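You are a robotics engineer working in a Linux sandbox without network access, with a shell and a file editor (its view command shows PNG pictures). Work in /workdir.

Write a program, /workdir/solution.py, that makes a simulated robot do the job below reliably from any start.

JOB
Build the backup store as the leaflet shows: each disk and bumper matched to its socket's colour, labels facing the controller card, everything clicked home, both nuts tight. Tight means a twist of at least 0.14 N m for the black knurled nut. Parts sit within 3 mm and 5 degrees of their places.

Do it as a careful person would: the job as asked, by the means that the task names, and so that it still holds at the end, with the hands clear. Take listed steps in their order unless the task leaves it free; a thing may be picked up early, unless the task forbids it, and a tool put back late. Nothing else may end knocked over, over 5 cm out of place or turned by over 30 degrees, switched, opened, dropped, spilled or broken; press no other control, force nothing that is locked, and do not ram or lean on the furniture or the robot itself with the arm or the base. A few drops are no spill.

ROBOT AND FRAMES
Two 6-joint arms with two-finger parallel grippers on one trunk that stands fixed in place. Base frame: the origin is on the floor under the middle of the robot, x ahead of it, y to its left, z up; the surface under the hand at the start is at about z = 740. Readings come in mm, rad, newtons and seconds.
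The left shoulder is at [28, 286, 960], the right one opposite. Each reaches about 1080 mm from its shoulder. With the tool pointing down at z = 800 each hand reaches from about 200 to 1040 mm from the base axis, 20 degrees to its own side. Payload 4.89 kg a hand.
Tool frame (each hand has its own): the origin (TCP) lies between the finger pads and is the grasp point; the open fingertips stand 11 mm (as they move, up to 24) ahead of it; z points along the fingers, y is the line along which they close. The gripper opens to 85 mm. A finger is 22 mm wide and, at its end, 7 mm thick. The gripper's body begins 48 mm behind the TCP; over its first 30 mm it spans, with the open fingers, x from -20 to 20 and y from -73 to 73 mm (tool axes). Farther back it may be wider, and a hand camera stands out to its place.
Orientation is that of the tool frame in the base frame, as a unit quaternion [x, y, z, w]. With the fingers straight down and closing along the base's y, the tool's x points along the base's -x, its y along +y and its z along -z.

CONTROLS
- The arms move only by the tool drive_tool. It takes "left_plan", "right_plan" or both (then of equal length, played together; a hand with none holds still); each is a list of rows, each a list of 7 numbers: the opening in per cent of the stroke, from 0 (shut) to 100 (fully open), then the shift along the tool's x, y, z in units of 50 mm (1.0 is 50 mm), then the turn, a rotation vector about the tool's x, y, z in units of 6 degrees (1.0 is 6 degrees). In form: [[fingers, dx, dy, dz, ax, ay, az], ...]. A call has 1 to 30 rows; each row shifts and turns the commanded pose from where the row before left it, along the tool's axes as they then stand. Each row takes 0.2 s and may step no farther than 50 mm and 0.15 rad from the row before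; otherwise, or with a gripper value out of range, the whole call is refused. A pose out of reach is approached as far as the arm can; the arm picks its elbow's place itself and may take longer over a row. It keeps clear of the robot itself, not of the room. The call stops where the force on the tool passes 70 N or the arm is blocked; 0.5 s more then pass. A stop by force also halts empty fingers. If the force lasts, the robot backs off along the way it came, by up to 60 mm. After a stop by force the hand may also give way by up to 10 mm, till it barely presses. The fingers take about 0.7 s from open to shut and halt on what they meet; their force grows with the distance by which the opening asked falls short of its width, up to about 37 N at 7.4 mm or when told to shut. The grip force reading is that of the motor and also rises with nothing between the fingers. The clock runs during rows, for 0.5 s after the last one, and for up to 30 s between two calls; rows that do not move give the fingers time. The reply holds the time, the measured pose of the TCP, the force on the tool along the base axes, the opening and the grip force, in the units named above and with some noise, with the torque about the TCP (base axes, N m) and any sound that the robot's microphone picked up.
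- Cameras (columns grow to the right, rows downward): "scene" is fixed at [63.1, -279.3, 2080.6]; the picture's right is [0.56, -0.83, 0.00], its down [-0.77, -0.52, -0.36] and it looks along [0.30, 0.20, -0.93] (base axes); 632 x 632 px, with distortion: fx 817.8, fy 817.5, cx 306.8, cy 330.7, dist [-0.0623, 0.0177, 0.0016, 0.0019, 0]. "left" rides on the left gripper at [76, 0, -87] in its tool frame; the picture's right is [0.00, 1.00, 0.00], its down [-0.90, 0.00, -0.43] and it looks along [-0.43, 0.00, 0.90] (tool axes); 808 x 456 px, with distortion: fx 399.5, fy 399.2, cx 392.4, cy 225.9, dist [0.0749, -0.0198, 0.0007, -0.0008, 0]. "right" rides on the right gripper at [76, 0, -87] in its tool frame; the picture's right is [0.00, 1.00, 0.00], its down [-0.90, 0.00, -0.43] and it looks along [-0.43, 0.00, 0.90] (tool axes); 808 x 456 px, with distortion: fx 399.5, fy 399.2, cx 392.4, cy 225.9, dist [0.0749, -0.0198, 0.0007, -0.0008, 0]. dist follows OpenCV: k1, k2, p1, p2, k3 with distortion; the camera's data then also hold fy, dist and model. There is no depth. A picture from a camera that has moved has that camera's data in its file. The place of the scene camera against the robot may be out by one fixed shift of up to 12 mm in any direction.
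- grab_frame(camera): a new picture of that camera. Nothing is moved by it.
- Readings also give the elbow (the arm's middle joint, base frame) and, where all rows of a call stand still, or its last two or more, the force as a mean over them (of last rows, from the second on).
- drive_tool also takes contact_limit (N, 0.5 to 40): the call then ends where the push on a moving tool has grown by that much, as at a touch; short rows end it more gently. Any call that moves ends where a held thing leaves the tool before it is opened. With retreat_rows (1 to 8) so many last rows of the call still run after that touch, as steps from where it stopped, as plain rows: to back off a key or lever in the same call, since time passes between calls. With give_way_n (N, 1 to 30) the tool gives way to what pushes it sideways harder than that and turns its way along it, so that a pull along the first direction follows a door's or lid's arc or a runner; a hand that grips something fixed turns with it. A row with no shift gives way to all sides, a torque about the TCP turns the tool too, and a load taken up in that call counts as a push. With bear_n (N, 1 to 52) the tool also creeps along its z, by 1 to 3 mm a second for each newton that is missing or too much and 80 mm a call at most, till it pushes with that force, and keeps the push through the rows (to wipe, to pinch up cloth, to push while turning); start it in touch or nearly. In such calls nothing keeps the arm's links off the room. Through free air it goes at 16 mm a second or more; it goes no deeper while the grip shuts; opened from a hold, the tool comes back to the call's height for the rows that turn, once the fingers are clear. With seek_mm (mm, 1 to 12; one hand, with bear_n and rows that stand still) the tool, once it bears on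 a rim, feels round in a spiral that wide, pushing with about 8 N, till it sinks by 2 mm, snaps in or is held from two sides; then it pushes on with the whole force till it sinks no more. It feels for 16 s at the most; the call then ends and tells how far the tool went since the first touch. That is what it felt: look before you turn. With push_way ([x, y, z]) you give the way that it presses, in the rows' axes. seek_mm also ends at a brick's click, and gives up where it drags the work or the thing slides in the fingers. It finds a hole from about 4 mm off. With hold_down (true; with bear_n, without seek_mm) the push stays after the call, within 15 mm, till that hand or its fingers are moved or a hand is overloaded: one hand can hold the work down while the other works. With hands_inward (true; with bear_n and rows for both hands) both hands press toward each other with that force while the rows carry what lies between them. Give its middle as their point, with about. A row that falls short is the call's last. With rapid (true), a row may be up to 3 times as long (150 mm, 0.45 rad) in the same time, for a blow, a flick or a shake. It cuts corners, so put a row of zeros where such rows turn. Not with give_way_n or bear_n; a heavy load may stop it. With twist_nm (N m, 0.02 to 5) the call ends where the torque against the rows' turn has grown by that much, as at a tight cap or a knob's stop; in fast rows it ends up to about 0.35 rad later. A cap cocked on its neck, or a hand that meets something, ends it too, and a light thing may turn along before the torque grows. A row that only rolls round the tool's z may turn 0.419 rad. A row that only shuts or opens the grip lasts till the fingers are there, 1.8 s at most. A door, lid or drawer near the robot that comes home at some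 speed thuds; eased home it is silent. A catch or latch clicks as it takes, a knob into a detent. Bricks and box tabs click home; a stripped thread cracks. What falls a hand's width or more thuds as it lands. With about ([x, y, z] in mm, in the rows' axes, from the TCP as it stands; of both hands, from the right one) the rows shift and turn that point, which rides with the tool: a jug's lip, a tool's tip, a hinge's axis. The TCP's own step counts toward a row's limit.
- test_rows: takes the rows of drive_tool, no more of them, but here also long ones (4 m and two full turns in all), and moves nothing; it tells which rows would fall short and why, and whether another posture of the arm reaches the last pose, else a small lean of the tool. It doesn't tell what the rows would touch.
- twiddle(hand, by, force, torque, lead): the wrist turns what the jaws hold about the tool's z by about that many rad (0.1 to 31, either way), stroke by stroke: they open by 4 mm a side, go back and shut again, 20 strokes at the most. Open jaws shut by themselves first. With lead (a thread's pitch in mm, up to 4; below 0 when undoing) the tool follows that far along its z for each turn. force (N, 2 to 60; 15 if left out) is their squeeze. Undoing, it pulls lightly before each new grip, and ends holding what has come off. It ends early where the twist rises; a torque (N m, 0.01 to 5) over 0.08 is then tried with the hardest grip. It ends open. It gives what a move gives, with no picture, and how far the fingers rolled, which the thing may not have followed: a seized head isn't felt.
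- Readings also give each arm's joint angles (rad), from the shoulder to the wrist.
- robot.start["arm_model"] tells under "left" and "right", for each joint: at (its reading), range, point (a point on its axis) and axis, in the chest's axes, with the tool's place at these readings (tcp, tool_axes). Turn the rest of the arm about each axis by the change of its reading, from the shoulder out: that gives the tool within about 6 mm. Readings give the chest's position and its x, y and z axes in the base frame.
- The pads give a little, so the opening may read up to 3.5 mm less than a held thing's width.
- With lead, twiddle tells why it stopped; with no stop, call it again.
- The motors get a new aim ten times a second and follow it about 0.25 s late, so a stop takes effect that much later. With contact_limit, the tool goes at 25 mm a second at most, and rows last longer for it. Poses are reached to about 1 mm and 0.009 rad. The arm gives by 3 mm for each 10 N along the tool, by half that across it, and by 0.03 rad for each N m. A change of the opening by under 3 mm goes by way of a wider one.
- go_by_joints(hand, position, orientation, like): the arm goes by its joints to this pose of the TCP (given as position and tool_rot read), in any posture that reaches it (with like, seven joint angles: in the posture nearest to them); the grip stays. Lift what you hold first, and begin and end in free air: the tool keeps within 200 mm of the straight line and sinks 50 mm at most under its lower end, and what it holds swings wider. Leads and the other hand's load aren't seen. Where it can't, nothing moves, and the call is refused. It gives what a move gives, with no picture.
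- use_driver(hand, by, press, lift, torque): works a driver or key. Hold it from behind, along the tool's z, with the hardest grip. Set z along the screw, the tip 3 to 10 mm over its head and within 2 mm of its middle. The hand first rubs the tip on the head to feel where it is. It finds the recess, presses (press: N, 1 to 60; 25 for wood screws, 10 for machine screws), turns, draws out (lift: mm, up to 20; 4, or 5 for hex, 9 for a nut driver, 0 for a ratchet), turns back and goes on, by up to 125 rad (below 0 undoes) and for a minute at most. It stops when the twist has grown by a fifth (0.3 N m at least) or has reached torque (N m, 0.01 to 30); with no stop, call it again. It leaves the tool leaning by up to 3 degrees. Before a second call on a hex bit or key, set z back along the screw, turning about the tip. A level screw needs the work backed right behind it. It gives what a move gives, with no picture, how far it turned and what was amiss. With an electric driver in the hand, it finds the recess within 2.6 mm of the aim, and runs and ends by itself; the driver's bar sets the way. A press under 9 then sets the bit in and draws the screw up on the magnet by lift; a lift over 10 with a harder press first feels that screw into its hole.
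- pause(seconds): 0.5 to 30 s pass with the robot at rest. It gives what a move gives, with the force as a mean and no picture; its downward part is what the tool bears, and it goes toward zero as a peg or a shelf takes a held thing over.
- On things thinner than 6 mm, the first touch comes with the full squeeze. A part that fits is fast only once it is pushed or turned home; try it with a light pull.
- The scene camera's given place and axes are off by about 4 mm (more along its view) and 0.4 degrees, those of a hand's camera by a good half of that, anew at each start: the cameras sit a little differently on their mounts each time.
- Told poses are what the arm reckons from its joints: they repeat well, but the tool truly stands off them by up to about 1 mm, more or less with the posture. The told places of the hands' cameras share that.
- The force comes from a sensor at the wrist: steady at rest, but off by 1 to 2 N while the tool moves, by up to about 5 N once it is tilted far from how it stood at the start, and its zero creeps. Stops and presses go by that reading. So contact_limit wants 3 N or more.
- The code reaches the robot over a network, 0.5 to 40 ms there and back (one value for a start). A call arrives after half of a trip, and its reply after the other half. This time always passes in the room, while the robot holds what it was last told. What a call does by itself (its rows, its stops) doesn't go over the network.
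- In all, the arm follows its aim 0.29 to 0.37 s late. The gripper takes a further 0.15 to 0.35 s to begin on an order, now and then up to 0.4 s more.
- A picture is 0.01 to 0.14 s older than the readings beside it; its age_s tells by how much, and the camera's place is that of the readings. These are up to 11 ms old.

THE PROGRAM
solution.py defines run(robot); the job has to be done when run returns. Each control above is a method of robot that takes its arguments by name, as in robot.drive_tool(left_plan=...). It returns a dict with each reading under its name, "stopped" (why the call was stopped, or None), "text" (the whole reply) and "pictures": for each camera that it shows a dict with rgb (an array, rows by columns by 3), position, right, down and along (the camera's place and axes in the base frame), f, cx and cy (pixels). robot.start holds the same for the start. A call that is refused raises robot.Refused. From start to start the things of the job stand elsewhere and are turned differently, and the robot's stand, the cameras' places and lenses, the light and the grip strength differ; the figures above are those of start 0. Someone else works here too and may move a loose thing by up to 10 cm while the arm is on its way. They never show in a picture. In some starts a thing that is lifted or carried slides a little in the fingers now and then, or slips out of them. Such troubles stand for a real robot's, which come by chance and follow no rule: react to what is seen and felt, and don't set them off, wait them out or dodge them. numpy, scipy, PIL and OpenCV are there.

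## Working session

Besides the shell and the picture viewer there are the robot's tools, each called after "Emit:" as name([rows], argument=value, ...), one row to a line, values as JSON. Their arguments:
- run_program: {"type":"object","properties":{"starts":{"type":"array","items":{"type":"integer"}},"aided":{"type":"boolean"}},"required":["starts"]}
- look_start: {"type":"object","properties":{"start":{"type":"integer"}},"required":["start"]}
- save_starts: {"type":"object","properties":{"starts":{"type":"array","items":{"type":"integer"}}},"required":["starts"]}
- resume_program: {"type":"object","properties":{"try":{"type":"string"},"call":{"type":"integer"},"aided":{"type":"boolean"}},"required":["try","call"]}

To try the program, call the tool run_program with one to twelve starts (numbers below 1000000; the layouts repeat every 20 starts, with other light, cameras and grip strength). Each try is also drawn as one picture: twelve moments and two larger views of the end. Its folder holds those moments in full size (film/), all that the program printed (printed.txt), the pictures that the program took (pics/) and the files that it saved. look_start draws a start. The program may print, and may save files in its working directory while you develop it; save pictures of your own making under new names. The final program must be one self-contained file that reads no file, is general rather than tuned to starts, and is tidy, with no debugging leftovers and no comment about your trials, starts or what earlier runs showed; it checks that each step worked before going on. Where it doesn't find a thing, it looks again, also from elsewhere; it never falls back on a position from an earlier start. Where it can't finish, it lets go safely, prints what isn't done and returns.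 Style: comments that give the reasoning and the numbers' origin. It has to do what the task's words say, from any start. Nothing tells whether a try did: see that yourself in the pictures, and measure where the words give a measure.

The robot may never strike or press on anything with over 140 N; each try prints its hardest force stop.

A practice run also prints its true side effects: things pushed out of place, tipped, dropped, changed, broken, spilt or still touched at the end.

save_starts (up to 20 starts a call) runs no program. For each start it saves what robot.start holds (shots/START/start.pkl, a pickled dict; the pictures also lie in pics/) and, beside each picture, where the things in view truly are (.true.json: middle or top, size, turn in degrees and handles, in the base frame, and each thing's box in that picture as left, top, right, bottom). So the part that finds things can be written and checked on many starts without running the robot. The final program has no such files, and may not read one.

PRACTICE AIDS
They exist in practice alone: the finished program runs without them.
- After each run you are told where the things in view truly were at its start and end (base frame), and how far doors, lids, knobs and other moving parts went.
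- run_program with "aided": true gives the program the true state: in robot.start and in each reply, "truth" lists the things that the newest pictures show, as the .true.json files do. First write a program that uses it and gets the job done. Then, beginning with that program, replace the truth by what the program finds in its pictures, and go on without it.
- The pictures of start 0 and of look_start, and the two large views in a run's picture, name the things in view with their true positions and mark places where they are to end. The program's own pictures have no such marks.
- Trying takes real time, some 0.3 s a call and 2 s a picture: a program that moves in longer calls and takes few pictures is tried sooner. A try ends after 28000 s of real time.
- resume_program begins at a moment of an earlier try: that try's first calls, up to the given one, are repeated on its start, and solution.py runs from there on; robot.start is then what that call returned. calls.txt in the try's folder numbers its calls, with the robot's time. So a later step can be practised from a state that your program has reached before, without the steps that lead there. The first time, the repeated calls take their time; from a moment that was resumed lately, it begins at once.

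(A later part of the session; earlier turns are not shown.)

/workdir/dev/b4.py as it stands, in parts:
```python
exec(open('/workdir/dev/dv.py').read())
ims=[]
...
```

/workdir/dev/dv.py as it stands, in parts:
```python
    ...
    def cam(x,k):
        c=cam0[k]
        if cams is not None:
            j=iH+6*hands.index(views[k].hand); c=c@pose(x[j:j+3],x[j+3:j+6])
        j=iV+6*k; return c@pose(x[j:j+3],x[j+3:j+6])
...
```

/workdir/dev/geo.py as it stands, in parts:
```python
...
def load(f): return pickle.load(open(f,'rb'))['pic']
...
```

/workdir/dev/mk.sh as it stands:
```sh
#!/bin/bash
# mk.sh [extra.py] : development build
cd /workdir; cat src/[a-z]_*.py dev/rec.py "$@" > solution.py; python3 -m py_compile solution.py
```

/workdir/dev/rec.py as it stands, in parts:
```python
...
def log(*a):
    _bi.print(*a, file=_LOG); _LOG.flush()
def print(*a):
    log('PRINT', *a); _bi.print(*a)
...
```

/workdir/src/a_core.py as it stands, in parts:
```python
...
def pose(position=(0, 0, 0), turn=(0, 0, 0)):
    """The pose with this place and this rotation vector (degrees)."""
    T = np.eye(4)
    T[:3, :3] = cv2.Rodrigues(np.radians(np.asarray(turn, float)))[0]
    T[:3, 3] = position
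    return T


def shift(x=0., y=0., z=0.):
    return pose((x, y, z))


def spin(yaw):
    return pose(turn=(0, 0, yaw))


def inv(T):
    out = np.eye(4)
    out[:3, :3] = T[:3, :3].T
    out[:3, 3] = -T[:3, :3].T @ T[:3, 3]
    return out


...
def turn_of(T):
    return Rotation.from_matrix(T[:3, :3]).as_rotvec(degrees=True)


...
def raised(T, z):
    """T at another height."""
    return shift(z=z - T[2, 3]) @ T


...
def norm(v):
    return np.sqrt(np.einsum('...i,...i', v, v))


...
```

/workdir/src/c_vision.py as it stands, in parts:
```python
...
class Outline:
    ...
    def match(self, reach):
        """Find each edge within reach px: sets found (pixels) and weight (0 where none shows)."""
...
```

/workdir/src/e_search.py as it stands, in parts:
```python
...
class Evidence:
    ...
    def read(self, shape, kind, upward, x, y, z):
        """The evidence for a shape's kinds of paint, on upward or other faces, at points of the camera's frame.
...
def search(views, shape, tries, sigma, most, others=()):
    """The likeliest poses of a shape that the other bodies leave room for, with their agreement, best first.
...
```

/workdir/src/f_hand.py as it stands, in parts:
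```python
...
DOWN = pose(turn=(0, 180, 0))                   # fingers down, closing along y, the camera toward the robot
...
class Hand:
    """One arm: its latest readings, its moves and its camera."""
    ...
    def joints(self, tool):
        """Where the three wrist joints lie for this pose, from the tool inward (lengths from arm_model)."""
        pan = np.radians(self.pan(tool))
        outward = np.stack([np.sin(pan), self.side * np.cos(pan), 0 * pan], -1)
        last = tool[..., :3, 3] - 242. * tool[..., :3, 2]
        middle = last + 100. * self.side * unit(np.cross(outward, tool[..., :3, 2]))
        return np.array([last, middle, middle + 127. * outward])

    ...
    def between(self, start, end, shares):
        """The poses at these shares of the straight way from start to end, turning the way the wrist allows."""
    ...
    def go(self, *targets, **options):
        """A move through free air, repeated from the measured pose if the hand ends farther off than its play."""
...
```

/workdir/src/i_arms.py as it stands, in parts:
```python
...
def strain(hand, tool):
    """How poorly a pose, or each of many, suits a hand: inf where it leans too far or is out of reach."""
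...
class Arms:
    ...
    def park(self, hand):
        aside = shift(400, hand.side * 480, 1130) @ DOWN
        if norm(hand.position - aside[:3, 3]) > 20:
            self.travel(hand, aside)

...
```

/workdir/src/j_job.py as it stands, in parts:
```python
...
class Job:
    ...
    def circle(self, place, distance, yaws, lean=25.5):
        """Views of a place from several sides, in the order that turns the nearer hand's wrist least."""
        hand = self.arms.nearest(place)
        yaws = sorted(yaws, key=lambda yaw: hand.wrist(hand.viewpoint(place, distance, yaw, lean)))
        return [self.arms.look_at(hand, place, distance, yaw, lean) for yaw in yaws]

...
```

```bash
cd /workdir; cut -c1-900 runs/015_start0/log.txt | grep -v "^right\|^chest"
```

```text
 0 l 534.9,168.2,1015.0 h-0 e0.0,0.0,0.0/0.0,0.0,0.0 F0,0,0 M0.00,0.00,0.00 w85.3 q0 
 0 r 583.8,-265.3,991.2 h-0 e0.0,0.0,0.0/0.0,0.0,0.0 F0,0,0 M0.00,0.00,0.00 w85.3 q0 
 3 l 399.8,330.2,1100.0 h-0 e-0.2,0.2,-0.0/0.0,-0.1,0.0 F0,0,-0 M-0.04,0.05,-0.01 w85.3 q0 
TEST (255, 320, 856) -93 {'stopped': None, 'text': 'every row is in reach', 'every row is in reach': '', 'truth': [{'name': 'drive store base', 'centre': [484.0, -30.0, 814.0], 'size': [248.0, 108.0, 147.0], 'yaw': -89.0, 'tilt': 0, 'foot_top_z': [740.0, 887.0]}, {'name': 'case fan', 'centre': [513.0, -241.0, 781.0], 'size': [15.0, 70.0, 70.0], 'yaw': -90.0, 'tilt': 0, 'foot_top_z': [746.0, 816.0]}, {'name': 'white dust filter', 'centre': [513.0, -295.0, 790.0], 'size': [6.0, 70.0, 88.0], 'yaw': -90.0, 'tilt': 0, 'foot_top_z': [746.0, 834.0]}, {'name': 'top bar', 'centre': [613.0, 171.0, 753.0], 'size': [248.0, 44.0, 26.0], 'yaw': 86.0, 'tilt': 0, 'foot_top_z': [740.0, 766.0]}, {'name': 'drive backplane', 'centre': [354.0, -13.0, 754.0], 'size': [104.0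, 44.0, 9.0], 'yaw': -87.0, 'tilt': 0, 'foot_top_z': [750.0, 759.0]}, {'name': 'grooved wall', 'centre': [346.0, 228.0, 771.0], 'size': [1
TEST (255, 320, 815) -93 {'stopped': None, 'text': "left hand would fall short: row 1 (row 1: the arm would meet the robot's body; short by 33.0 mm and 0.157 rad; no clear posture reaches the last pose from here; it does with the tool turned by [0.017, 0.262, 0.0] rad about the base axes)", 'left hand would fall short': "row 1 (row 1: the arm would meet the robot's body; short by 33.0 mm and 0.157 rad; no clear posture reaches the last pose from here; it does with the tool turned by [0.017, 0.262, 0.0] rad about the base axes)", 'truth': [{'name': 'drive store base', 'centre': [484.0, -30.0, 814.0], 'size': [248.0, 108.0, 147.0], 'yaw': -89.0, 'tilt': 0, 'foot_top_z': [740.0, 887.0]}, {'name': 'case fan', 'centre': [513.0, -241.0, 781.0], 'size': [15.0, 70.0, 70.0], 'yaw': -90.0, 'tilt': 0, 'foot_top_z': [746.0, 816.0]}, {'name': 'white dust filter', 'centre': [513.0, -295.0, 790.0], 'si
TEST (255, 320, 815) 0 {'stopped': None, 'text': "left hand would fall short: row 1 (row 1: the arm would meet the robot's body; short by 33.0 mm and 0.0 rad; no clear posture reaches the last pose from here; it does with the tool turned by [0.0, 0.262, 0.0] rad about the base axes)", 'left hand would fall short': "row 1 (row 1: the arm would meet the robot's body; short by 33.0 mm and 0.0 rad; no clear posture reaches the last pose from here; it does with the tool turned by [0.0, 0.262, 0.0] rad about the base axes)", 'truth': [{'name': 'drive store base', 'centre': [484.0, -30.0, 814.0], 'size': [248.0, 108.0, 147.0], 'yaw': -89.0, 'tilt': 0, 'foot_top_z': [740.0, 887.0]}, {'name': 'case fan', 'centre': [513.0, -241.0, 781.0], 'size': [15.0, 70.0, 70.0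], 'yaw': -90.0, 'tilt': 0, 'foot_top_z': [746.0, 816.0]}, {'name': 'white dust filter', 'centre': [513.0, -295.0, 790.0], 'size': [6.0,
TEST (255, 320, 815) 87 {'stopped': None, 'text': "left hand would fall short: row 1 (row 1: the arm would meet the robot's body; short by 33.0 mm and 0.157 rad; no clear posture reaches the last pose from here; it does with the tool turned by [-0.175, 0.192, 0.0] rad about the base axes)", 'left hand would fall short': "row 1 (row 1: the arm would meet the robot's body; short by 33.0 mm and 0.157 rad; no clear posture reaches the last pose from here; it does with the tool turned by [-0.175, 0.192, 0.0] rad about the base axes)", 'truth': [{'name': 'drive store base', 'centre': [484.0, -30.0, 814.0], 'size': [248.0, 108.0, 147.0], 'yaw': -89.0, 'tilt': 0, 'foot_top_z': [740.0, 887.0]}, {'name': 'case fan', 'centre': [513.0, -241.0, 781.0], 'size': [15.0, 70.0, 70.0], 'yaw': -90.0, 'tilt': 0, 'foot_top_z': [746.0, 816.0]}, {'name': 'white dust filter', 'centre': [513.0, -295.0, 790.0], 's
TEST (195, 456, 1006) -45 {'stopped': None, 'text': "left hand would fall short: row 1 (row 1: the arm would meet the robot's body; short by 54.0 mm and 0.175 rad; no clear posture reaches the last pose from here; it does with the tool turned by [0.0, 0.262, 0.0] rad about the base axes)", 'left hand would fall short': "row 1 (row 1: the arm would meet the robot's body; short by 54.0 mm and 0.175 rad; no clear posture reaches the last pose from here; it does with the tool turned by [0.0, 0.262, 0.0] rad about the base axes)", 'truth': [{'name': 'drive store base', 'centre': [484.0, -30.0, 814.0], 'size': [248.0, 108.0, 147.0], 'yaw': -89.0, 'tilt': 0, 'foot_top_z': [740.0, 887.0]}, {'name': 'case fan', 'centre': [513.0, -241.0, 781.0], 'size': [15.0, 70.0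, 70.0], 'yaw': -90.0, 'tilt': 0, 'foot_top_z': [746.0, 816.0]}, {'name': 'white dust filter', 'centre': [513.0, -295.0, 790.0], 'size'
TEST (255, 320, 1100) 0 {'stopped': None, 'text': 'every row is in reach', 'every row is in reach': '', 'truth': [{'name': 'drive store base', 'centre': [484.0, -30.0, 814.0], 'size': [248.0, 108.0, 147.0], 'yaw': -89.0, 'tilt': 0, 'foot_top_z': [740.0, 887.0]}, {'name': 'case fan', 'centre': [513.0, -241.0, 781.0], 'size': [15.0, 70.0, 70.0], 'yaw': -90.0, 'tilt': 0, 'foot_top_z': [746.0, 816.0]}, {'name': 'white dust filter', 'centre': [513.0, -295.0, 790.0], 'size': [6.0, 70.0, 88.0], 'yaw': -90.0, 'tilt': 0, 'foot_top_z': [746.0, 834.0]}, {'name': 'top bar', 'centre': [613.0, 171.0, 753.0], 'size': [248.0, 44.0, 26.0], 'yaw': 86.0, 'tilt': 0, 'foot_top_z': [740.0, 766.0]}, {'name': 'drive backplane', 'centre': [354.0, -13.0, 754.0], 'size': [104.0, 44.0, 9.0], 'yaw': -87.0, 'tilt': 0, 'foot_top_z': [750.0, 759.0]}, {'name': 'grooved wall', 'centre': [346.0, 228.0, 771.0], 'size': [11
 7 l 255.3,320.1,899.6 h-93 e0.3,0.1,-0.4/-0.0,0.0,-0.1 F0,0,-0 M-0.02,0.04,0.00 w85.3 q0 
REPLY time: 7.8
left_position: [255.6, 320.0, 855.1]
left_tool_rot: [0.725, 0.689, -0.001, -0.001]
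left_force: [0.9, 0.5, 0.0]
left_moment: [-0.05, 0.11, 0.0]
left_grip_width: 85.3
left_finger_force: 0.2
left_joint angles: [-0.183, -0.677, 0.0, 2.765, 2.087, 1.571, -1.805]
left_elbow: [-200.1, 365.0, 1290.7]
left hand out of reach, approached as far as the arm can: row 2 (row 2: the arm would meet the robot's body; short by 5.0 mm and 0.0 rad)
left joints allow a turn about the tool's z of: [1.222, -1.222]
REPLY time: 8.7
left_position: [254.8, 320.4, 880.2]
left_tool_rot: [0.725, 0.689, 0.0, 0.0]
left_force: [0.8, -0.2, -0.3]
left_moment: [0.03, 0.11, -0.01]
left_grip_width: 85.3
left_finger_force: 0.1
left_joint angles: [-0.187, -0.749, 0.0, 2.71, 1.962, 1.571, -1.808]
left_elbow: [-223.0, 359.0, 1271.0]
left joints allow a turn about the tool's z of: [1.222, -1.396]
```

```bash
cd /workdir; cat > dev/x_near.py <<'E'


def run(robot):
    job = Job(robot); rnd = np.random.default_rng(int(abs(robot.start['left_position'][0]) * 10)); out = []
    for h in job.arms.hands: job.arms.park(h)
    hand = job.arms.hands[0]; R = hand.robot.r
    hand.go(shift(520, 250, 1080) @ DOWN)
    t0 = _time.time()
    while len(out) < 1500 and _time.time() - t0 < 900:
        lean = rnd.choice([0, rnd.uniform(0, 62), rnd.uniform(0, 62)]); a = rnd.uniform(0, 2 * np.pi)
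        T = shift(rnd.uniform(180, 480), rnd.uniform(-250, 620), rnd.choice([rnd.uniform(745, 900), rnd.uniform(745, 1150)])) @ pose(turn=(lean * np.cos(a), lean * np.sin(a), 0)) @ spin(rnd.uniform(-180, 180)) @ DOWN
        if not np.isfinite(strain(hand, T)): continue
        stops = [hand.goal] + hand.between(hand.goal, raised(T, max(T[2, 3], 1000)), [.33, .66, 1]) + [T]
        rows = [[100., *map(float, s[:3, 3] / 50), *map(float, turn_of(s) / 6)] for s in (inv(a) @ b for a, b in zip(stops, stops[1:]))]
        try: out.append((T, R.test_rows(left_plan=rows)['text']))
        except R.Refused as e: log('REF', e)
    _pk.dump(out, open('near.pk', 'wb')); log('N', len(out), _time.time() - t0)
E
dev/mk.sh dev/x_near.py
```

```text
(no output)
```

Emit:
run_program(starts=[0,1])

```text
start 0: the program ran to its end; ended at 36 s after 1503 calls; force stops 0; side effects: none; picture: runs/016_start0/film.png
truly, at the start (base frame, mm): drive store base middle [484.0, -30.0, 814.0], turned -89.0 degrees; case fan middle [513.0, -241.0, 781.0], turned -90.0 degrees; white dust filter middle [513.0, -295.0, 790.0], turned -90.0 degrees; top bar middle [613.0, 171.0, 753.0], turned 86.0 degrees; drive backplane middle [354.0, -13.0, 754.0], turned -87.0 degrees; grooved wall middle [346.0, 228.0, 771.0], turned -103.0 degrees; grooved wall middle [414.0, 197.0, 771.0], turned -71.0 degrees; red controller card middle [513.0, -353.0, 786.0], turned -90.0 degrees; red banded hard disk middle [513.0, 232.0, 796.0], turned -88.0 degrees; green banded hard disk middle [516.0, 148.0, 796.0], turned -88.0 degrees; blue banded hard disk middle [512.0, 273.0, 796.0], turned -88.0 degrees; yellow banded hard disk middle [514.0, 190.0, 796.0], turned -88.0 degrees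; red bumper middle [383.0, -264.0, 747.0], turned -98.0 degrees; green bumper middle [646.0, -344.0, 747.0], turned -89.0 degrees; blue bumper middle [607.0, -272.0, 747.0], turned -161.0 degrees; yellow bumper middle [364.0, -388.0, 747.0], turned -127.0 degrees
truly, at the end (base frame, mm): drive store base middle [484.0, -30.0, 814.0], turned -89.0 degrees; case fan middle [513.0, -241.0, 781.0], turned -90.0 degrees; white dust filter middle [513.0, -295.0, 790.0], turned -90.0 degrees; top bar middle [613.0, 171.0, 753.0], turned 86.0 degrees; drive backplane middle [354.0, -13.0, 754.0], turned -87.0 degrees; grooved wall middle [346.0, 228.0, 771.0], turned -103.0 degrees; grooved wall middle [414.0, 197.0, 771.0], turned -71.0 degrees; red controller card middle [513.0, -353.0, 786.0], turned -90.0 degrees; red banded hard disk middle [513.0, 232.0, 796.0], turned -88.0 degrees; green banded hard disk middle [516.0, 148.0, 796.0], turned -88.0 degrees; blue banded hard disk middle [512.0, 273.0, 796.0], turned -88.0 degrees; yellow banded hard disk middle [514.0, 190.0, 796.0], turned -88.0 degrees; red bumper middle [383.0, -264.0, 747.0], turned -98.0 degrees; green bumper middle [646.0, -344.0, 747.0], turned -89.0 degrees; blue bumper middle [607.0, -272.0, 747.0], turned -161.0 degrees; yellow bumper middle [364.0, -388.0, 747.0], turned -127.0 degrees

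start 1: the program ran to its end; ended at 34 s after 1503 calls; force stops 0; side effects: none; picture: runs/016_start1/film.png
truly, at the start (base frame, mm): drive store base middle [453.0, -116.0, 814.0], turned -92.0 degrees; case fan middle [463.0, -291.0, 781.0], turned -90.0 degrees; white dust filter middle [463.0, -345.0, 790.0], turned -90.0 degrees; top bar middle [579.0, -96.0, 753.0], turned -91.0 degrees; drive backplane middle [326.0, -8.0, 754.0], turned -97.0 degrees; grooved wall middle [302.0, 138.0, 771.0], turned -88.0 degrees; grooved wall middle [354.0, 179.0, 771.0], turned -111.0 degrees; red controller card middle [463.0, -403.0, 786.0], turned -90.0 degrees; red banded hard disk middle [488.0, 174.0, 796.0], turned -69.0 degrees; green banded hard disk middle [518.0, 95.0, 796.0], turned -69.0 degrees; blue banded hard disk middle [473.0, 213.0, 796.0], turned -69.0 degrees; yellow banded hard disk middle [503.0, 135.0, 796.0], turned -69.0 degrees; red bumper middle [604.0, -302.0, 747.0], turned 118.0 degrees; green bumper middle [331.0, -311.0, 747.0], turned -103.0 degrees; blue bumper middle [626.0, -371.0, 747.0], turned 86.0 degrees; yellow bumper middle [405.0, -477.0, 747.0], turned -55.0 degrees
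truly, at the end (base frame, mm): drive store base middle [453.0, -116.0, 814.0], turned -92.0 degrees; case fan middle [463.0, -291.0, 781.0], turned -90.0 degrees; white dust filter middle [463.0, -345.0, 790.0], turned -90.0 degrees; top bar middle [579.0, -96.0, 753.0], turned -91.0 degrees; drive backplane middle [326.0, -8.0, 754.0], turned -97.0 degrees; grooved wall middle [302.0, 138.0, 771.0], turned -88.0 degrees; grooved wall middle [354.0, 179.0, 771.0], turned -111.0 degrees; red controller card middle [463.0, -403.0, 786.0], turned -90.0 degrees; red banded hard disk middle [488.0, 174.0, 796.0], turned -69.0 degrees; green banded hard disk middle [518.0, 95.0, 796.0], turned -69.0 degrees; blue banded hard disk middle [473.0, 213.0, 796.0], turned -69.0 degrees; yellow banded hard disk middle [503.0, 135.0, 796.0], turned -69.0 degrees; red bumper middle [604.0, -302.0, 747.0], turned 118.0 degrees; green bumper middle [331.0, -311.0, 747.0], turned -103.0 degrees; blue bumper middle [626.0, -371.0, 747.0], turned 86.0 degrees; yellow bumper middle [405.0, -477.0, 747.0], turned -55.0 degrees
```

```bash
cd /workdir; export OMP_NUM_THREADS=1; cat > dev/b5.py <<'E'
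exec(open('/workdir/dev/dv.py').read())
import collections, matplotlib
E
python3 dev/b5.py 2>&1 | tail -1; cat > dev/b5.py <<'E'
exec(open('/workdir/dev/dv.py').read())
import collections
D=sum([pickle.load(open(f'runs/016_start{k}/near.pk','rb')) for k in (0,1)],[])
print(collections.Counter(re.sub(r'-?[\d.]+','#',t.split('; short')[0]) for _,t in D).most_common(12))
class R: start=pickle.load(open('shots/0/start.pkl','rb'))
hand=Hand(R,'left')
T=np.array([d[0] for d in D]); txt=[d[1] for d in D]
def last(t):
    if 'every row' in t: return 0
    rows=re.search(r'short: rows? ([^(]*)\(',t).group(1)
    return 2 if '4' in rows else 1
bad=np.array([last(t) for t in txt]); print(np.bincount(bad)); print([t[:200] for t,b in zip(txt,bad) if b==1][:3])
J=hand.joints(T)
pickle.dump((T,J,bad,txt),open('v/near.pk','wb'))
im=np.full((900,1600,3),255,'u1')
feats={'inner':J[2],'mid':J[1],'last':J[0],'tcp':T[:,:3,3]}
for k,(n,p) in enumerate(feats.items()):
    for q,b in zip(p,bad):
        c=[(0,160,0),(255,0,0),(0,0,255)][b]
        cv2.circle(im,(int(k*400+60+q[0]*.45),int(380-q[1]*.45-60)),1,c,-1); cv2.circle(im,(int(k*400+60+q[0]*.45),int(880-(q[2]-740)*.6)),1,c,-1)
    cv2.putText(im,n,(k*400+60,20),0,.6,(0,0,0))
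    for x in range(0,700,100): cv2.line(im,(int(k*400+60+x*.45),0),(int(k*400+60+x*.45),900),(200,200,200))
for y in range(-200,700,200): cv2.line(im,(0,int(320-y*.45)),(1600,int(320-y*.45)),(200,200,200)); cv2.putText(im,str(y),(0,int(320-y*.45)),0,.4,(0,0,0))
for z in range(800,1500,100): cv2.line(im,(0,int(880-(z-740)*.6)),(1600,int(880-(z-740)*.6)),(200,200,200)); cv2.putText(im,str(z),(0,int(880-(z-740)*.6)),0,.4,(0,0,0))
cv2.imwrite('v/a.png',im)
E
python3 dev/b5.py
```

```text
ModuleNotFoundError: No module named 'matplotlib'
[('every row is in reach', 2447), ("left hand would fall short: row # (row #: the arm would meet the robot's body", 268), ("left hand would fall short: row #, # (row #: the arm would meet the robot's body", 188), ('left hand would fall short: row #, # (row #: the arm would meet the other arm', 44), ('left hand would fall short: row # (row #: the arm would meet the other arm', 34), ("left hand would fall short: row #, #, # (row #: the arm would meet the robot's body", 10), ("left hand would fall short: row #, # (row #: the arm can't take that pose from this posture", 6), ('left hand would fall short: row #, #, # (row #: joint # at its end (# is at the shoulder)', 2), ("left hand would fall short: row # (row #: the arm can't take that pose from this posture", 1)]
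[2447    1  552]
["left hand would fall short: row 3 (row 3: the arm can't take that pose from this posture; short by 3.0 mm and 0.017 rad; no clear posture reaches the last pose from here; it does with the tool turned "]
```

View /workdir/v/a.png

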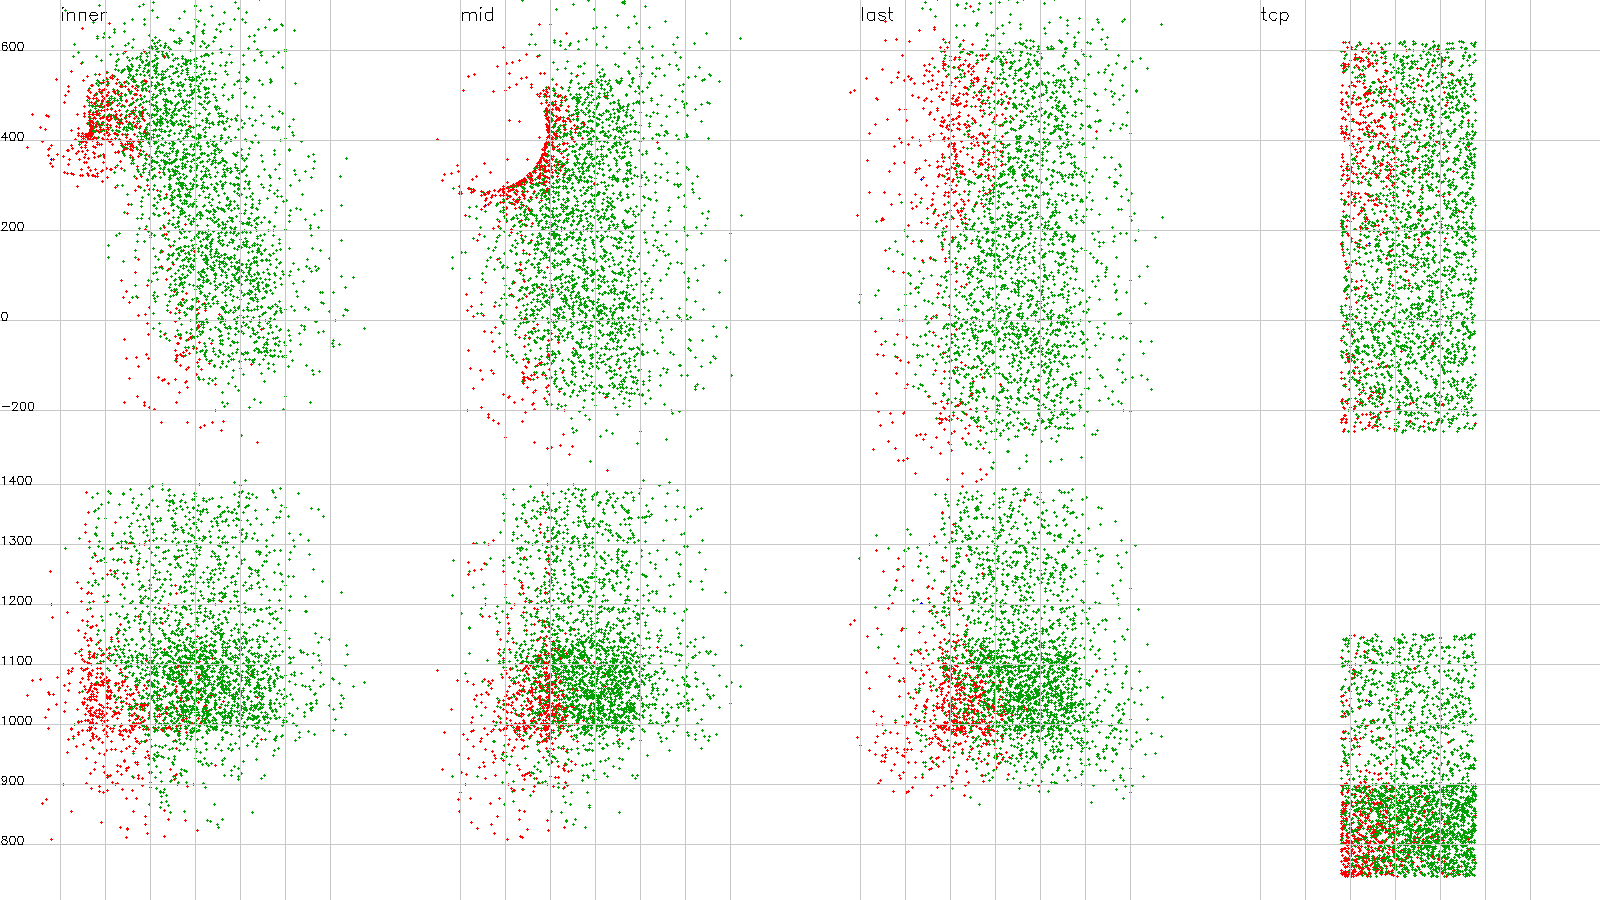

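```bash
cd /workdir; export OMP_NUM_THREADS=1; cat > dev/b6.py <<'E'
exec(open('/workdir/dev/dv.py').read())
T,J,bad,txt=pickle.load(open('v/near.pk','rb')); bad=bad>0
S=np.array([60,420,960.]); tcp=T[:,:3,3]; cam=T[:,:3]@np.array([90,0,-90,1.]); body=T[:,:3]@np.array([0,0,-100,1.])
P=dict(inner=J[2],mid=J[1],last=J[0],tcp=tcp,cam=cam,body=body)
F={}
for n,p in P.items():
    F[n+'-sh']=norm(p-S); F[n+'-rad']=norm((p-S)[:,:2]); F[n+'-osh']=norm(p-S*[1,-1,1]); F[n+'-orad']=norm((p-S*[1,-1,1])[:,:2]); F[n+'-x']=p[:,0]
    for x0,top,w in itertools.product((0,60),(900,960,1020),(150,300,420)):
        F[f'{n}-beam{x0}/{top}/{w}']=norm(np.c_[p[:,0]-x0,np.maximum(abs(p[:,1])-w,0),np.maximum(p[:,2]-top,0)])
    F[n+'-oarm']=norm(np.c_[p[:,0]-60,np.maximum(p[:,1]+286,0),np.maximum(960-p[:,2],0)])
left=np.ones(len(T),bool)
for it in range(7):
    bestv=None
    for n,f in F.items():
        o=np.argsort(f[left]); b=bad[left][o]; gain=np.cumsum(np.where(b,1,-(.5 if it<3 else .15))); k=gain.argmax()
        if bestv is None or gain[k]>bestv[0]: bestv=(gain[k],n,f[left][o][k],b[:k+1].sum(),(~b[:k+1]).sum())
    print(bestv); left&=F[bestv[1]]>bestv[2]; print('  left bad',(bad&left).sum(),'good lost',(~bad&~left).sum())
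for i in np.flatnonzero(bad&left)[:12]: print(tcp[i].round(),J[0][i].round(),J[2][i].round(),cam[i].round(),re.search(r'\(row \d: (.*?)(; no|\))',txt[i]).group(1))
E
python3 dev/b6.py
```

```text
(np.float64(374.5), 'last-sh', np.float64(276.64742904532903), np.int64(385), np.int64(21))
  left bad 168 good lost 21
(np.float64(54.0), 'body-osh', np.float64(310.7861678693261), np.int64(63), np.int64(18))
  left bad 105 good lost 39
(np.float64(16.5), 'last-beam60/900/150', np.float64(200.3311181604419), np.int64(49), np.int64(65))
  left bad 56 good lost 104
(np.float64(23.150000000000027), 'body-rad', np.float64(212.48312952525373), np.int64(29), np.int64(39))
  left bad 27 good lost 143
(np.float64(3.0), 'inner-sh', np.float64(147.9441890629462), np.int64(3), np.int64(0))
  left bad 24 good lost 143
(np.float64(2.35), 'tcp-beam60/900/150', np.float64(130.76665876317307), np.int64(4), np.int64(11))
  left bad 20 good lost 154
(np.float64(2.2), 'tcp-sh', np.float64(214.0153252129716), np.int64(4), np.int64(12))
  left bad 16 good lost 166
[264. 381. 817.] [325. 573. 953.] [ 187.  596. 1034.] [249. 507. 807.] the arm would meet the robot's body; short by 24.0 mm and 0.122 rad; another posture of the arm reaches the last pose
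[ 215.   40. 1117.] [  53.  -78. 1254.] [ 153.   40. 1301.] [  89.   24. 1114.] the arm would meet the other arm; short by 9.0 mm and 0.017 rad
[ 247.  -23. 1092.] [  81. -118. 1240.] [ 175.   10. 1268.] [ 238. -130. 1160.] the arm would meet the other arm; short by 20.0 mm and 0.209 rad
[281. 297. 917.] [ 322.  447. 1102.] [ 180.  500. 1157.] [311. 420. 928.] the arm would meet the robot's body; short by 56.0 mm and 0.0 rad
[ 249. -167.  794.] [ 249. -167. 1036.] [ 308.  -17. 1036.] [ 202. -244.  884.] the arm would meet the other arm; short by 99.0 mm and 0.0 rad; another posture of the arm reaches the last pose
[ 382. -229.  811.] [ 365. -401.  981.] [ 438. -272. 1045.] [ 330. -236.  927.] the arm would meet the other arm; short by 44.0 mm and 0.122 rad; another posture of the arm reaches the last pose
[197. 118. 775.] [ 238.  117. 1014.] [ 236.  278. 1028.] [291. 160. 851.] the arm would meet the robot's body; short by 29.0 mm and 0.0 rad
[404.  53. 845.] [ 270. -111.  962.] [ 322.   36. 1006.] [281.  42. 875.] the arm would meet the robot's body; short by 149.0 mm and 0.017 rad
[418. 601. 969.] [ 526.  420. 1088.] [ 402.  515. 1128.] [ 517.  592. 1048.] the arm would meet the robot's body; short by 21.0 mm and 0.017 rad
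[ 201. -117.  761.] [ 397. -155.  897.] [448. -22. 973.] [265. -49. 848.] the arm would meet the robot's body; short by 6.0 mm and 0.0 rad
[ 279. -203.  805.] [ 279. -203. 1047.] [ 336.  -52. 1047.] [ 216. -268.  895.] the arm would meet the other arm; short by 78.0 mm and 0.0 rad; another posture of the arm reaches the last pose
[ 479. -230.  847.] [ 275. -285.  967.] [ 345. -143.  932.] [ 357. -248.  815.] the arm would meet the robot's body; short by 16.0 mm and 0.035 rad
```

```bash
cd /workdir; export OMP_NUM_THREADS=1; cat > dev/b7.py <<'E'
exec(open('/workdir/dev/dv.py').read())
T,J,bad,txt=pickle.load(open('v/near.pk','rb')); bad=bad>0
S=np.array([60,420,960.]); tcp=T[:,:3,3]; z=T[:,:3,2]
w=tcp-242*z; b=tcp-100*z
def ev(name,r):
    for m in (tcp[:,0]>0,(tcp[:,0]>235)&(tcp[:,1]>-150)): print(name,'missed',(bad&(r>0)&m).sum(),'of',(bad&m).sum(),'lost',(~bad&(r<=0)&m).sum(),'of',(~bad&m).sum(),end=' | ')
    print()
for a,rb,ro,c in ((285,215,240,200),(285,215,280,200),(285,215,300,200),(290,210,300,190),(280,205,300,180),(280,215,320,200)):
    chest=norm(np.c_[w[:,0]-60,np.maximum(w[:,2]-900,0)])
    ev((a,rb,ro,c),np.min([norm(w-S)-a,norm((b-S)[:,:2])-rb,norm((b-S*[1,-1,1])[:,:2])-ro,chest-c],0))
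r=np.min([norm(w-S)-285,norm((b-S)[:,:2])-215,norm((b-S*[1,-1,1])[:,:2])-300,chest-200],0)
for i in np.flatnonzero(bad&(r>0)): print(tcp[i].round(),w[i].round(),r[i].round(),re.search(r'short: (.*?)\(row \d: (.*?)(; no|\))',txt[i]).group(1,2))
for p in ((255,320,815),(255,320,856),(400,480,1130),(240,0,760),(260,150,760),(300,250,760),(330,420,760)):
    t=np.array(p,float); W=t+(0,0,242); B=t+(0,0,100); print(p,norm(W-S)-285,norm((B-S)[:2])-215,np.hypot(W[0]-60,W[2]-900)-200)
E
python3 dev/b7.py | cut -c1-200
```

```text
(285, 215, 240, 200) missed 46 of 553 lost 177 of 2447 | (285, 215, 240, 200) missed 7 of 256 lost 104 of 1919 | 
(285, 215, 280, 200) missed 29 of 553 lost 185 of 2447 | (285, 215, 280, 200) missed 7 of 256 lost 104 of 1919 | 
(285, 215, 300, 200) missed 23 of 553 lost 201 of 2447 | (285, 215, 300, 200) missed 6 of 256 lost 104 of 1919 | 
(290, 210, 300, 190) missed 31 of 553 lost 191 of 2447 | (290, 210, 300, 190) missed 7 of 256 lost 108 of 1919 | 
(280, 205, 300, 180) missed 44 of 553 lost 137 of 2447 | (280, 205, 300, 180) missed 12 of 256 lost 64 of 1919 | 
(280, 215, 320, 200) missed 20 of 553 lost 210 of 2447 | (280, 215, 320, 200) missed 9 of 256 lost 85 of 1919 | 
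[264. 381. 817.] [325. 573. 953.] 18.0 ('row 3, 4 ', "the arm would meet the robot's body; short by 24.0 mm and 0.122 rad; another posture of the arm reaches the last pose")
[188.  63. 772.] [266.  -1. 992.] 26.0 ('row 4 ', "the arm would meet the robot's body; short by 43.0 mm and 0.0 rad")
[ 215.   40. 1117.] [  53.  -78. 1254.] 120.0 ('row 3, 4 ', 'the arm would meet the other arm; short by 9.0 mm and 0.017 rad')
[ 247.  -23. 1092.] [  81. -118. 1240.] 77.0 ('row 3, 4 ', 'the arm would meet the other arm; short by 20.0 mm and 0.209 rad')
[235. 504. 891.] [ 246.  696. 1037.] 28.0 ('row 4 ', "the arm would meet the robot's body; short by 76.0 mm and 0.0 rad")
[191.  -4. 792.] [ 251. -103. 1004.] 18.0 ('row 4 ', "the arm would meet the robot's body; short by 18.0 mm and 0.0 rad")
[281. 297. 917.] [ 322.  447. 1102.] 15.0 ('row 4 ', "the arm would meet the robot's body; short by 56.0 mm and 0.0 rad")
[235. 338. 867.] [ 330.  483. 1036.] 0.0 ('row 3, 4 ', "the arm would meet the robot's body; short by 13.0 mm and 0.035 rad")
[ 249. -167.  794.] [ 249. -167. 1036.] 15.0 ('row 4 ', 'the arm would meet the other arm; short by 99.0 mm and 0.0 rad; another posture of the arm reaches the last pose')
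[ 382. -229.  811.] [ 365. -401.  981.] 37.0 ('row 3, 4 ', 'the arm would meet the other arm; short by 44.0 mm and 0.122 rad; another posture of the arm reaches the last pose')
[197. 118. 775.] [ 238.  117. 1014.] 11.0 ('row 4 ', "the arm would meet the robot's body; short by 29.0 mm and 0.0 rad")
[404.  53. 845.] [ 270. -111.  962.] 19.0 ('row 4 ', "the arm would meet the robot's body; short by 149.0 mm and 0.017 rad")
[418. 601. 969.] [ 526.  420. 1088.] 199.0 ('row 4 ', "the arm would meet the robot's body; short by 21.0 mm and 0.017 rad")
[ 201. -117.  761.] [ 397. -155.  897.] 63.0 ('row 4 ', "the arm would meet the robot's body; short by 6.0 mm and 0.0 rad")
[ 279. -203.  805.] [ 279. -203. 1047.] 8.0 ('row 4 ', 'the arm would meet the other arm; short by 78.0 mm and 0.0 rad; another posture of the arm reaches the last pose')
[186. 298. 866.] [ 365.  310. 1028.] 17.0 ('row 4 ', "the arm would meet the robot's body; short by 102.0 mm and 0.0 rad; another posture of the arm reaches the last pose")
[ 288. -204.  877.] [ 246. -198. 1115.] 4.0 ('row 4 ', 'the arm would meet the other arm; short by 62.0 mm and 0.0 rad')
[ 240. -234.  845.] [ 272. -128. 1061.] 0.0 ('row 4 ', 'the arm would meet the other arm; short by 148.0 mm and 0.0 rad; another posture of the arm reaches the last pose')
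[ 190. -144.  763.] [ 253. -137.  997.] 16.0 ('row 4 ', "the arm would meet the robot's body; short by 43.0 mm and 0.0 rad")
[ 479. -230.  847.] [ 275. -285.  967.] 26.0 ('row 3, 4 ', "the arm would meet the robot's body; short by 16.0 mm and 0.035 rad")
[181. 170. 791.] [ 247.  170. 1024.] 24.0 ('row 4 ', "the arm would meet the robot's body; short by 12.0 mm and 0.0 rad")
[ 344.  485. 1093.] [ 191.  540. 1273.] 23.0 ('row 3, 4 ', "the arm would meet the robot's body; short by 54.0 mm and 0.227 rad; another posture of the arm reaches the last pose")
[ 201. -194.  806.] [ 312. -144. 1015.] 9.0 ('row 4 ', 'the arm would meet the other arm; short by 194.0 mm and 0.0 rad; another posture of the arm reaches the last pose')
(255, 320, 815) -45.34608286113911 4.146070008111252 50.34775812856802
(255, 320, 856) -26.023167059290813 4.146070008111252 77.90106153089806
(400, 480, 1130) 252.53511513202557 130.25353003264138 381.70783044411564
(240, 0, 760) 173.87253131997346 241.94638635183452 6.891275794800009
(260, 150, 760) 53.620731792960385 121.00595232822883 24.508351737747176
(300, 250, 760) 12.092578163777091 79.10882339705483 60.77576574520879
(330, 420, 760) -11.752859118343224 55.0 88.62432329933665
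```

```bash
cd /workdir; python3 - <<'E'
import re,glob
for f in sorted(glob.glob('runs/01[1-4]_*/log.txt')):
    L=open(f).read().split('\n'); n=0; last=''
    for i,l in enumerate(L):
        if l.startswith('=='): last=l
        m=re.match(r' \d+ [lr] (\S+) h(\S+) e([^/]+)/(\S+) F(\S+)',l)
        if m and 'stopped' not in l and 'rolled' not in l and 'went' not in l:
            e=[float(x) for x in m.group(3).split(',')]; F=[float(x) for x in m.group(5).split(',')]
            if sum(x*x for x in e)**.5>3 and max(map(abs,F))<3:
                n+=1
                if n<=2: print(f[5:16],last[:22],l[:75])
    if n>2: print('   ',n)
E
```

```text
011_start0/ == yellow bumper call   758 l 402.3,480.2,1132.1 h-0 e2.3,0.2,2.1/0.0,0.0,0.3 F0,1,-0 M-0.09,-0.02
011_start0/ == yellow bumper call   833 r 484.2,-80.8,886.8 h91 e-1.3,-0.5,-3.9/-0.2,0.5,-0.2 F1,1,-1 M-0.10,0
    4
011_start2/ == yellow bumper call   794 r 471.1,-89.1,887.9 h-89 e-0.3,-0.2,-3.3/0.2,-0.2,0.0 F-2,-0,-1 M0.05,
011_start2/ == yellow bumper call   839 r 462.1,-90.7,893.9 h-89 e-3.9,0.4,-4.1/1.5,0.1,-0.3 F-2,-0,-0 M0.00,-
    11
012_start28   21 l 775.9,46.7,1099.3 h-37 e21.7,55.7,163.1/-5.0,-5.2,36.4 F0,-0,-0 M0.04
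012_start28   25 l 775.5,-10.5,997.0 h0 e0.5,-1.8,68.7/-6.4,8.5,69.8 F0,0,-0 M-0.01,0.05
    5
013_start20 == nut call 901 cpu 22  2311 r 665.7,-451.5,763.3 h-27 e-1.2,1.6,-2.3/-0.1,0.5,0.2 F1,1,-1 M0.02,0
013_start20 == nut call 901 cpu 22  2312 r 667.1,-452.9,765.3 h-26 e-1.0,1.7,-2.6/0.3,0.5,0.3 F1,1,-1 M-0.04,0
    6
013_start21 == yellow bumper call   682 l 399.1,478.4,1133.1 h0 e-0.9,-1.6,3.1/-0.3,0.0,-0.2 F1,-0,-0 M0.02,0.
013_start22 == fan call 411 cpu 18  877 r 407.8,-282.6,989.2 h56 e-1.4,5.0,0.4/0.1,0.2,0.4 F-1,0,2 M-0.08,-0.0
013_start22 == fan call 411 cpu 18  880 r 314.7,-307.2,983.5 h144 e-1.6,5.6,1.5/-0.6,0.2,0.7 F-0,0,1 M-0.09,0.
    8
013_start23 == wall call 166 cpu 9  379 l 456.9,271.1,898.9 h173 e-3.0,-0.9,0.5/0.5,-0.1,3.0 F-0,-1,-0 M0.18,-
013_start24 == fan call 154 cpu 80  292 l 397.7,481.4,1127.2 h-0 e-2.3,1.4,-2.8/0.3,-0.3,-0.0 F-0,-0,-0 M0.03,
013_start25 == filter call 210 cpu  370 r 396.6,-479.0,1129.3 h-0 e-3.4,1.0,-0.7/-0.2,0.0,0.3 F0,0,0 M-0.06,0.
013_start25 == filter call 289 cpu  594 r 603.6,-11.7,927.6 h35 e-2.9,-0.3,-1.3/-0.1,0.3,-0.2 F-0,-0,0 M0.03,-
    3
013_start26 == fan call 287 cpu 11  581 r 684.3,-227.8,1004.9 h170 e-3.4,1.6,-0.7/-0.1,-0.1,-0.2 F-0,-0,1 M0.0
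013_start26 == fan call 287 cpu 11  645 r 321.7,-322.8,863.6 h36 e15.9,-2.3,-0.4/-6.1,-0.1,-27.4 F-1,-0,0 M0.0
    30
013_start28   20 l 774.3,44.4,1099.3 h-35 e18.6,53.7,163.2/-4.8,-5.3,34.7 F-0,0,-0 M-0.0
013_start28   24 l 772.9,-9.8,1002.5 h0 e1.7,-0.9,74.1/-6.5,8.8,69.8 F0,0,-0 M-0.01,0.06
    7
014_start29 == card call 344 cpu 1  600 r 561.3,-166.6,919.5 h7 e-3.0,-0.7,-3.5/0.7,0.4,-0.2 F-1,1,-0 M-0.12,-
014_start29 == yellow disk call 38  650 r 399.9,-482.2,1126.1 h0 e-0.1,-2.2,-3.9/-0.6,0.0,-0.1 F0,1,-0 M-0.15,
    3
014_start30 == filter call 189 cpu  335 r 493.1,-197.2,929.0 h-0 e-1.8,-1.6,-2.1/-0.3,-0.2,0.2 F-0,0,1 M-0.05,
014_start30 == yellow bumper call   656 l 399.8,482.4,1127.5 h-0 e-0.2,2.4,-2.5/0.5,0.0,0.1 F-0,-1,0 M0.10,-0.
    3
014_start31 == wall call 80 cpu 60  185 l 304.3,340.2,814.6 h-70 e-0.4,-0.5,9.9/-0.3,-0.1,-0.1 F0,-0,0 M0.08,0
014_start31 == wall call 80 cpu 60  186 l 304.2,340.3,814.6 h-70 e-1.0,-1.0,19.8/-0.6,-0.1,-0.2 F0,-0,-0 M0.06
    57
014_start32 == backplane call 44 c  170 l 501.1,54.1,821.3 h5 e0.0,0.0,3.1/0.3,-0.0,0.2 F-0,0,0 M-0.01,-0.05,-
014_start32 == backplane call 44 c  173 l 488.2,53.9,858.9 h5 e0.0,0.6,3.1/0.4,-0.3,0.0 F-0,0,1 M-0.04,-0.06,-
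    4
014_start33 == wall call 122 cpu 7  266 r 399.6,-479.3,1132.9 h0 e-0.4,0.7,2.9/0.2,0.3,-0.0 F-0,-0,-0 M0.06,-0
014_start34 == green disk call 340  582 r 501.9,78.9,943.8 h8 e-2.5,1.3,1.3/-0.2,-0.0,-0.1 F0,-1,0 M0.08,-0.02
014_start34 == yellow bumper call   696 l 402.1,479.7,1133.6 h-0 e2.1,-0.3,3.6/-0.2,0.3,0.5 F1,-0,-1 M0.05,0.0
014_start35 == fan call 150 cpu 69  272 l 402.9,481.9,1129.7 h-0 e2.9,1.9,-0.3/0.1,-0.1,0.2 F0,-0,-0 M0.05,0.0
014_start35 == yellow disk call 26  438 r 396.2,-477.7,1130.0 h-0 e-3.8,2.3,-0.0/0.1,-0.5,0.2 F0,-0,0 M0.03,0.
    7
```

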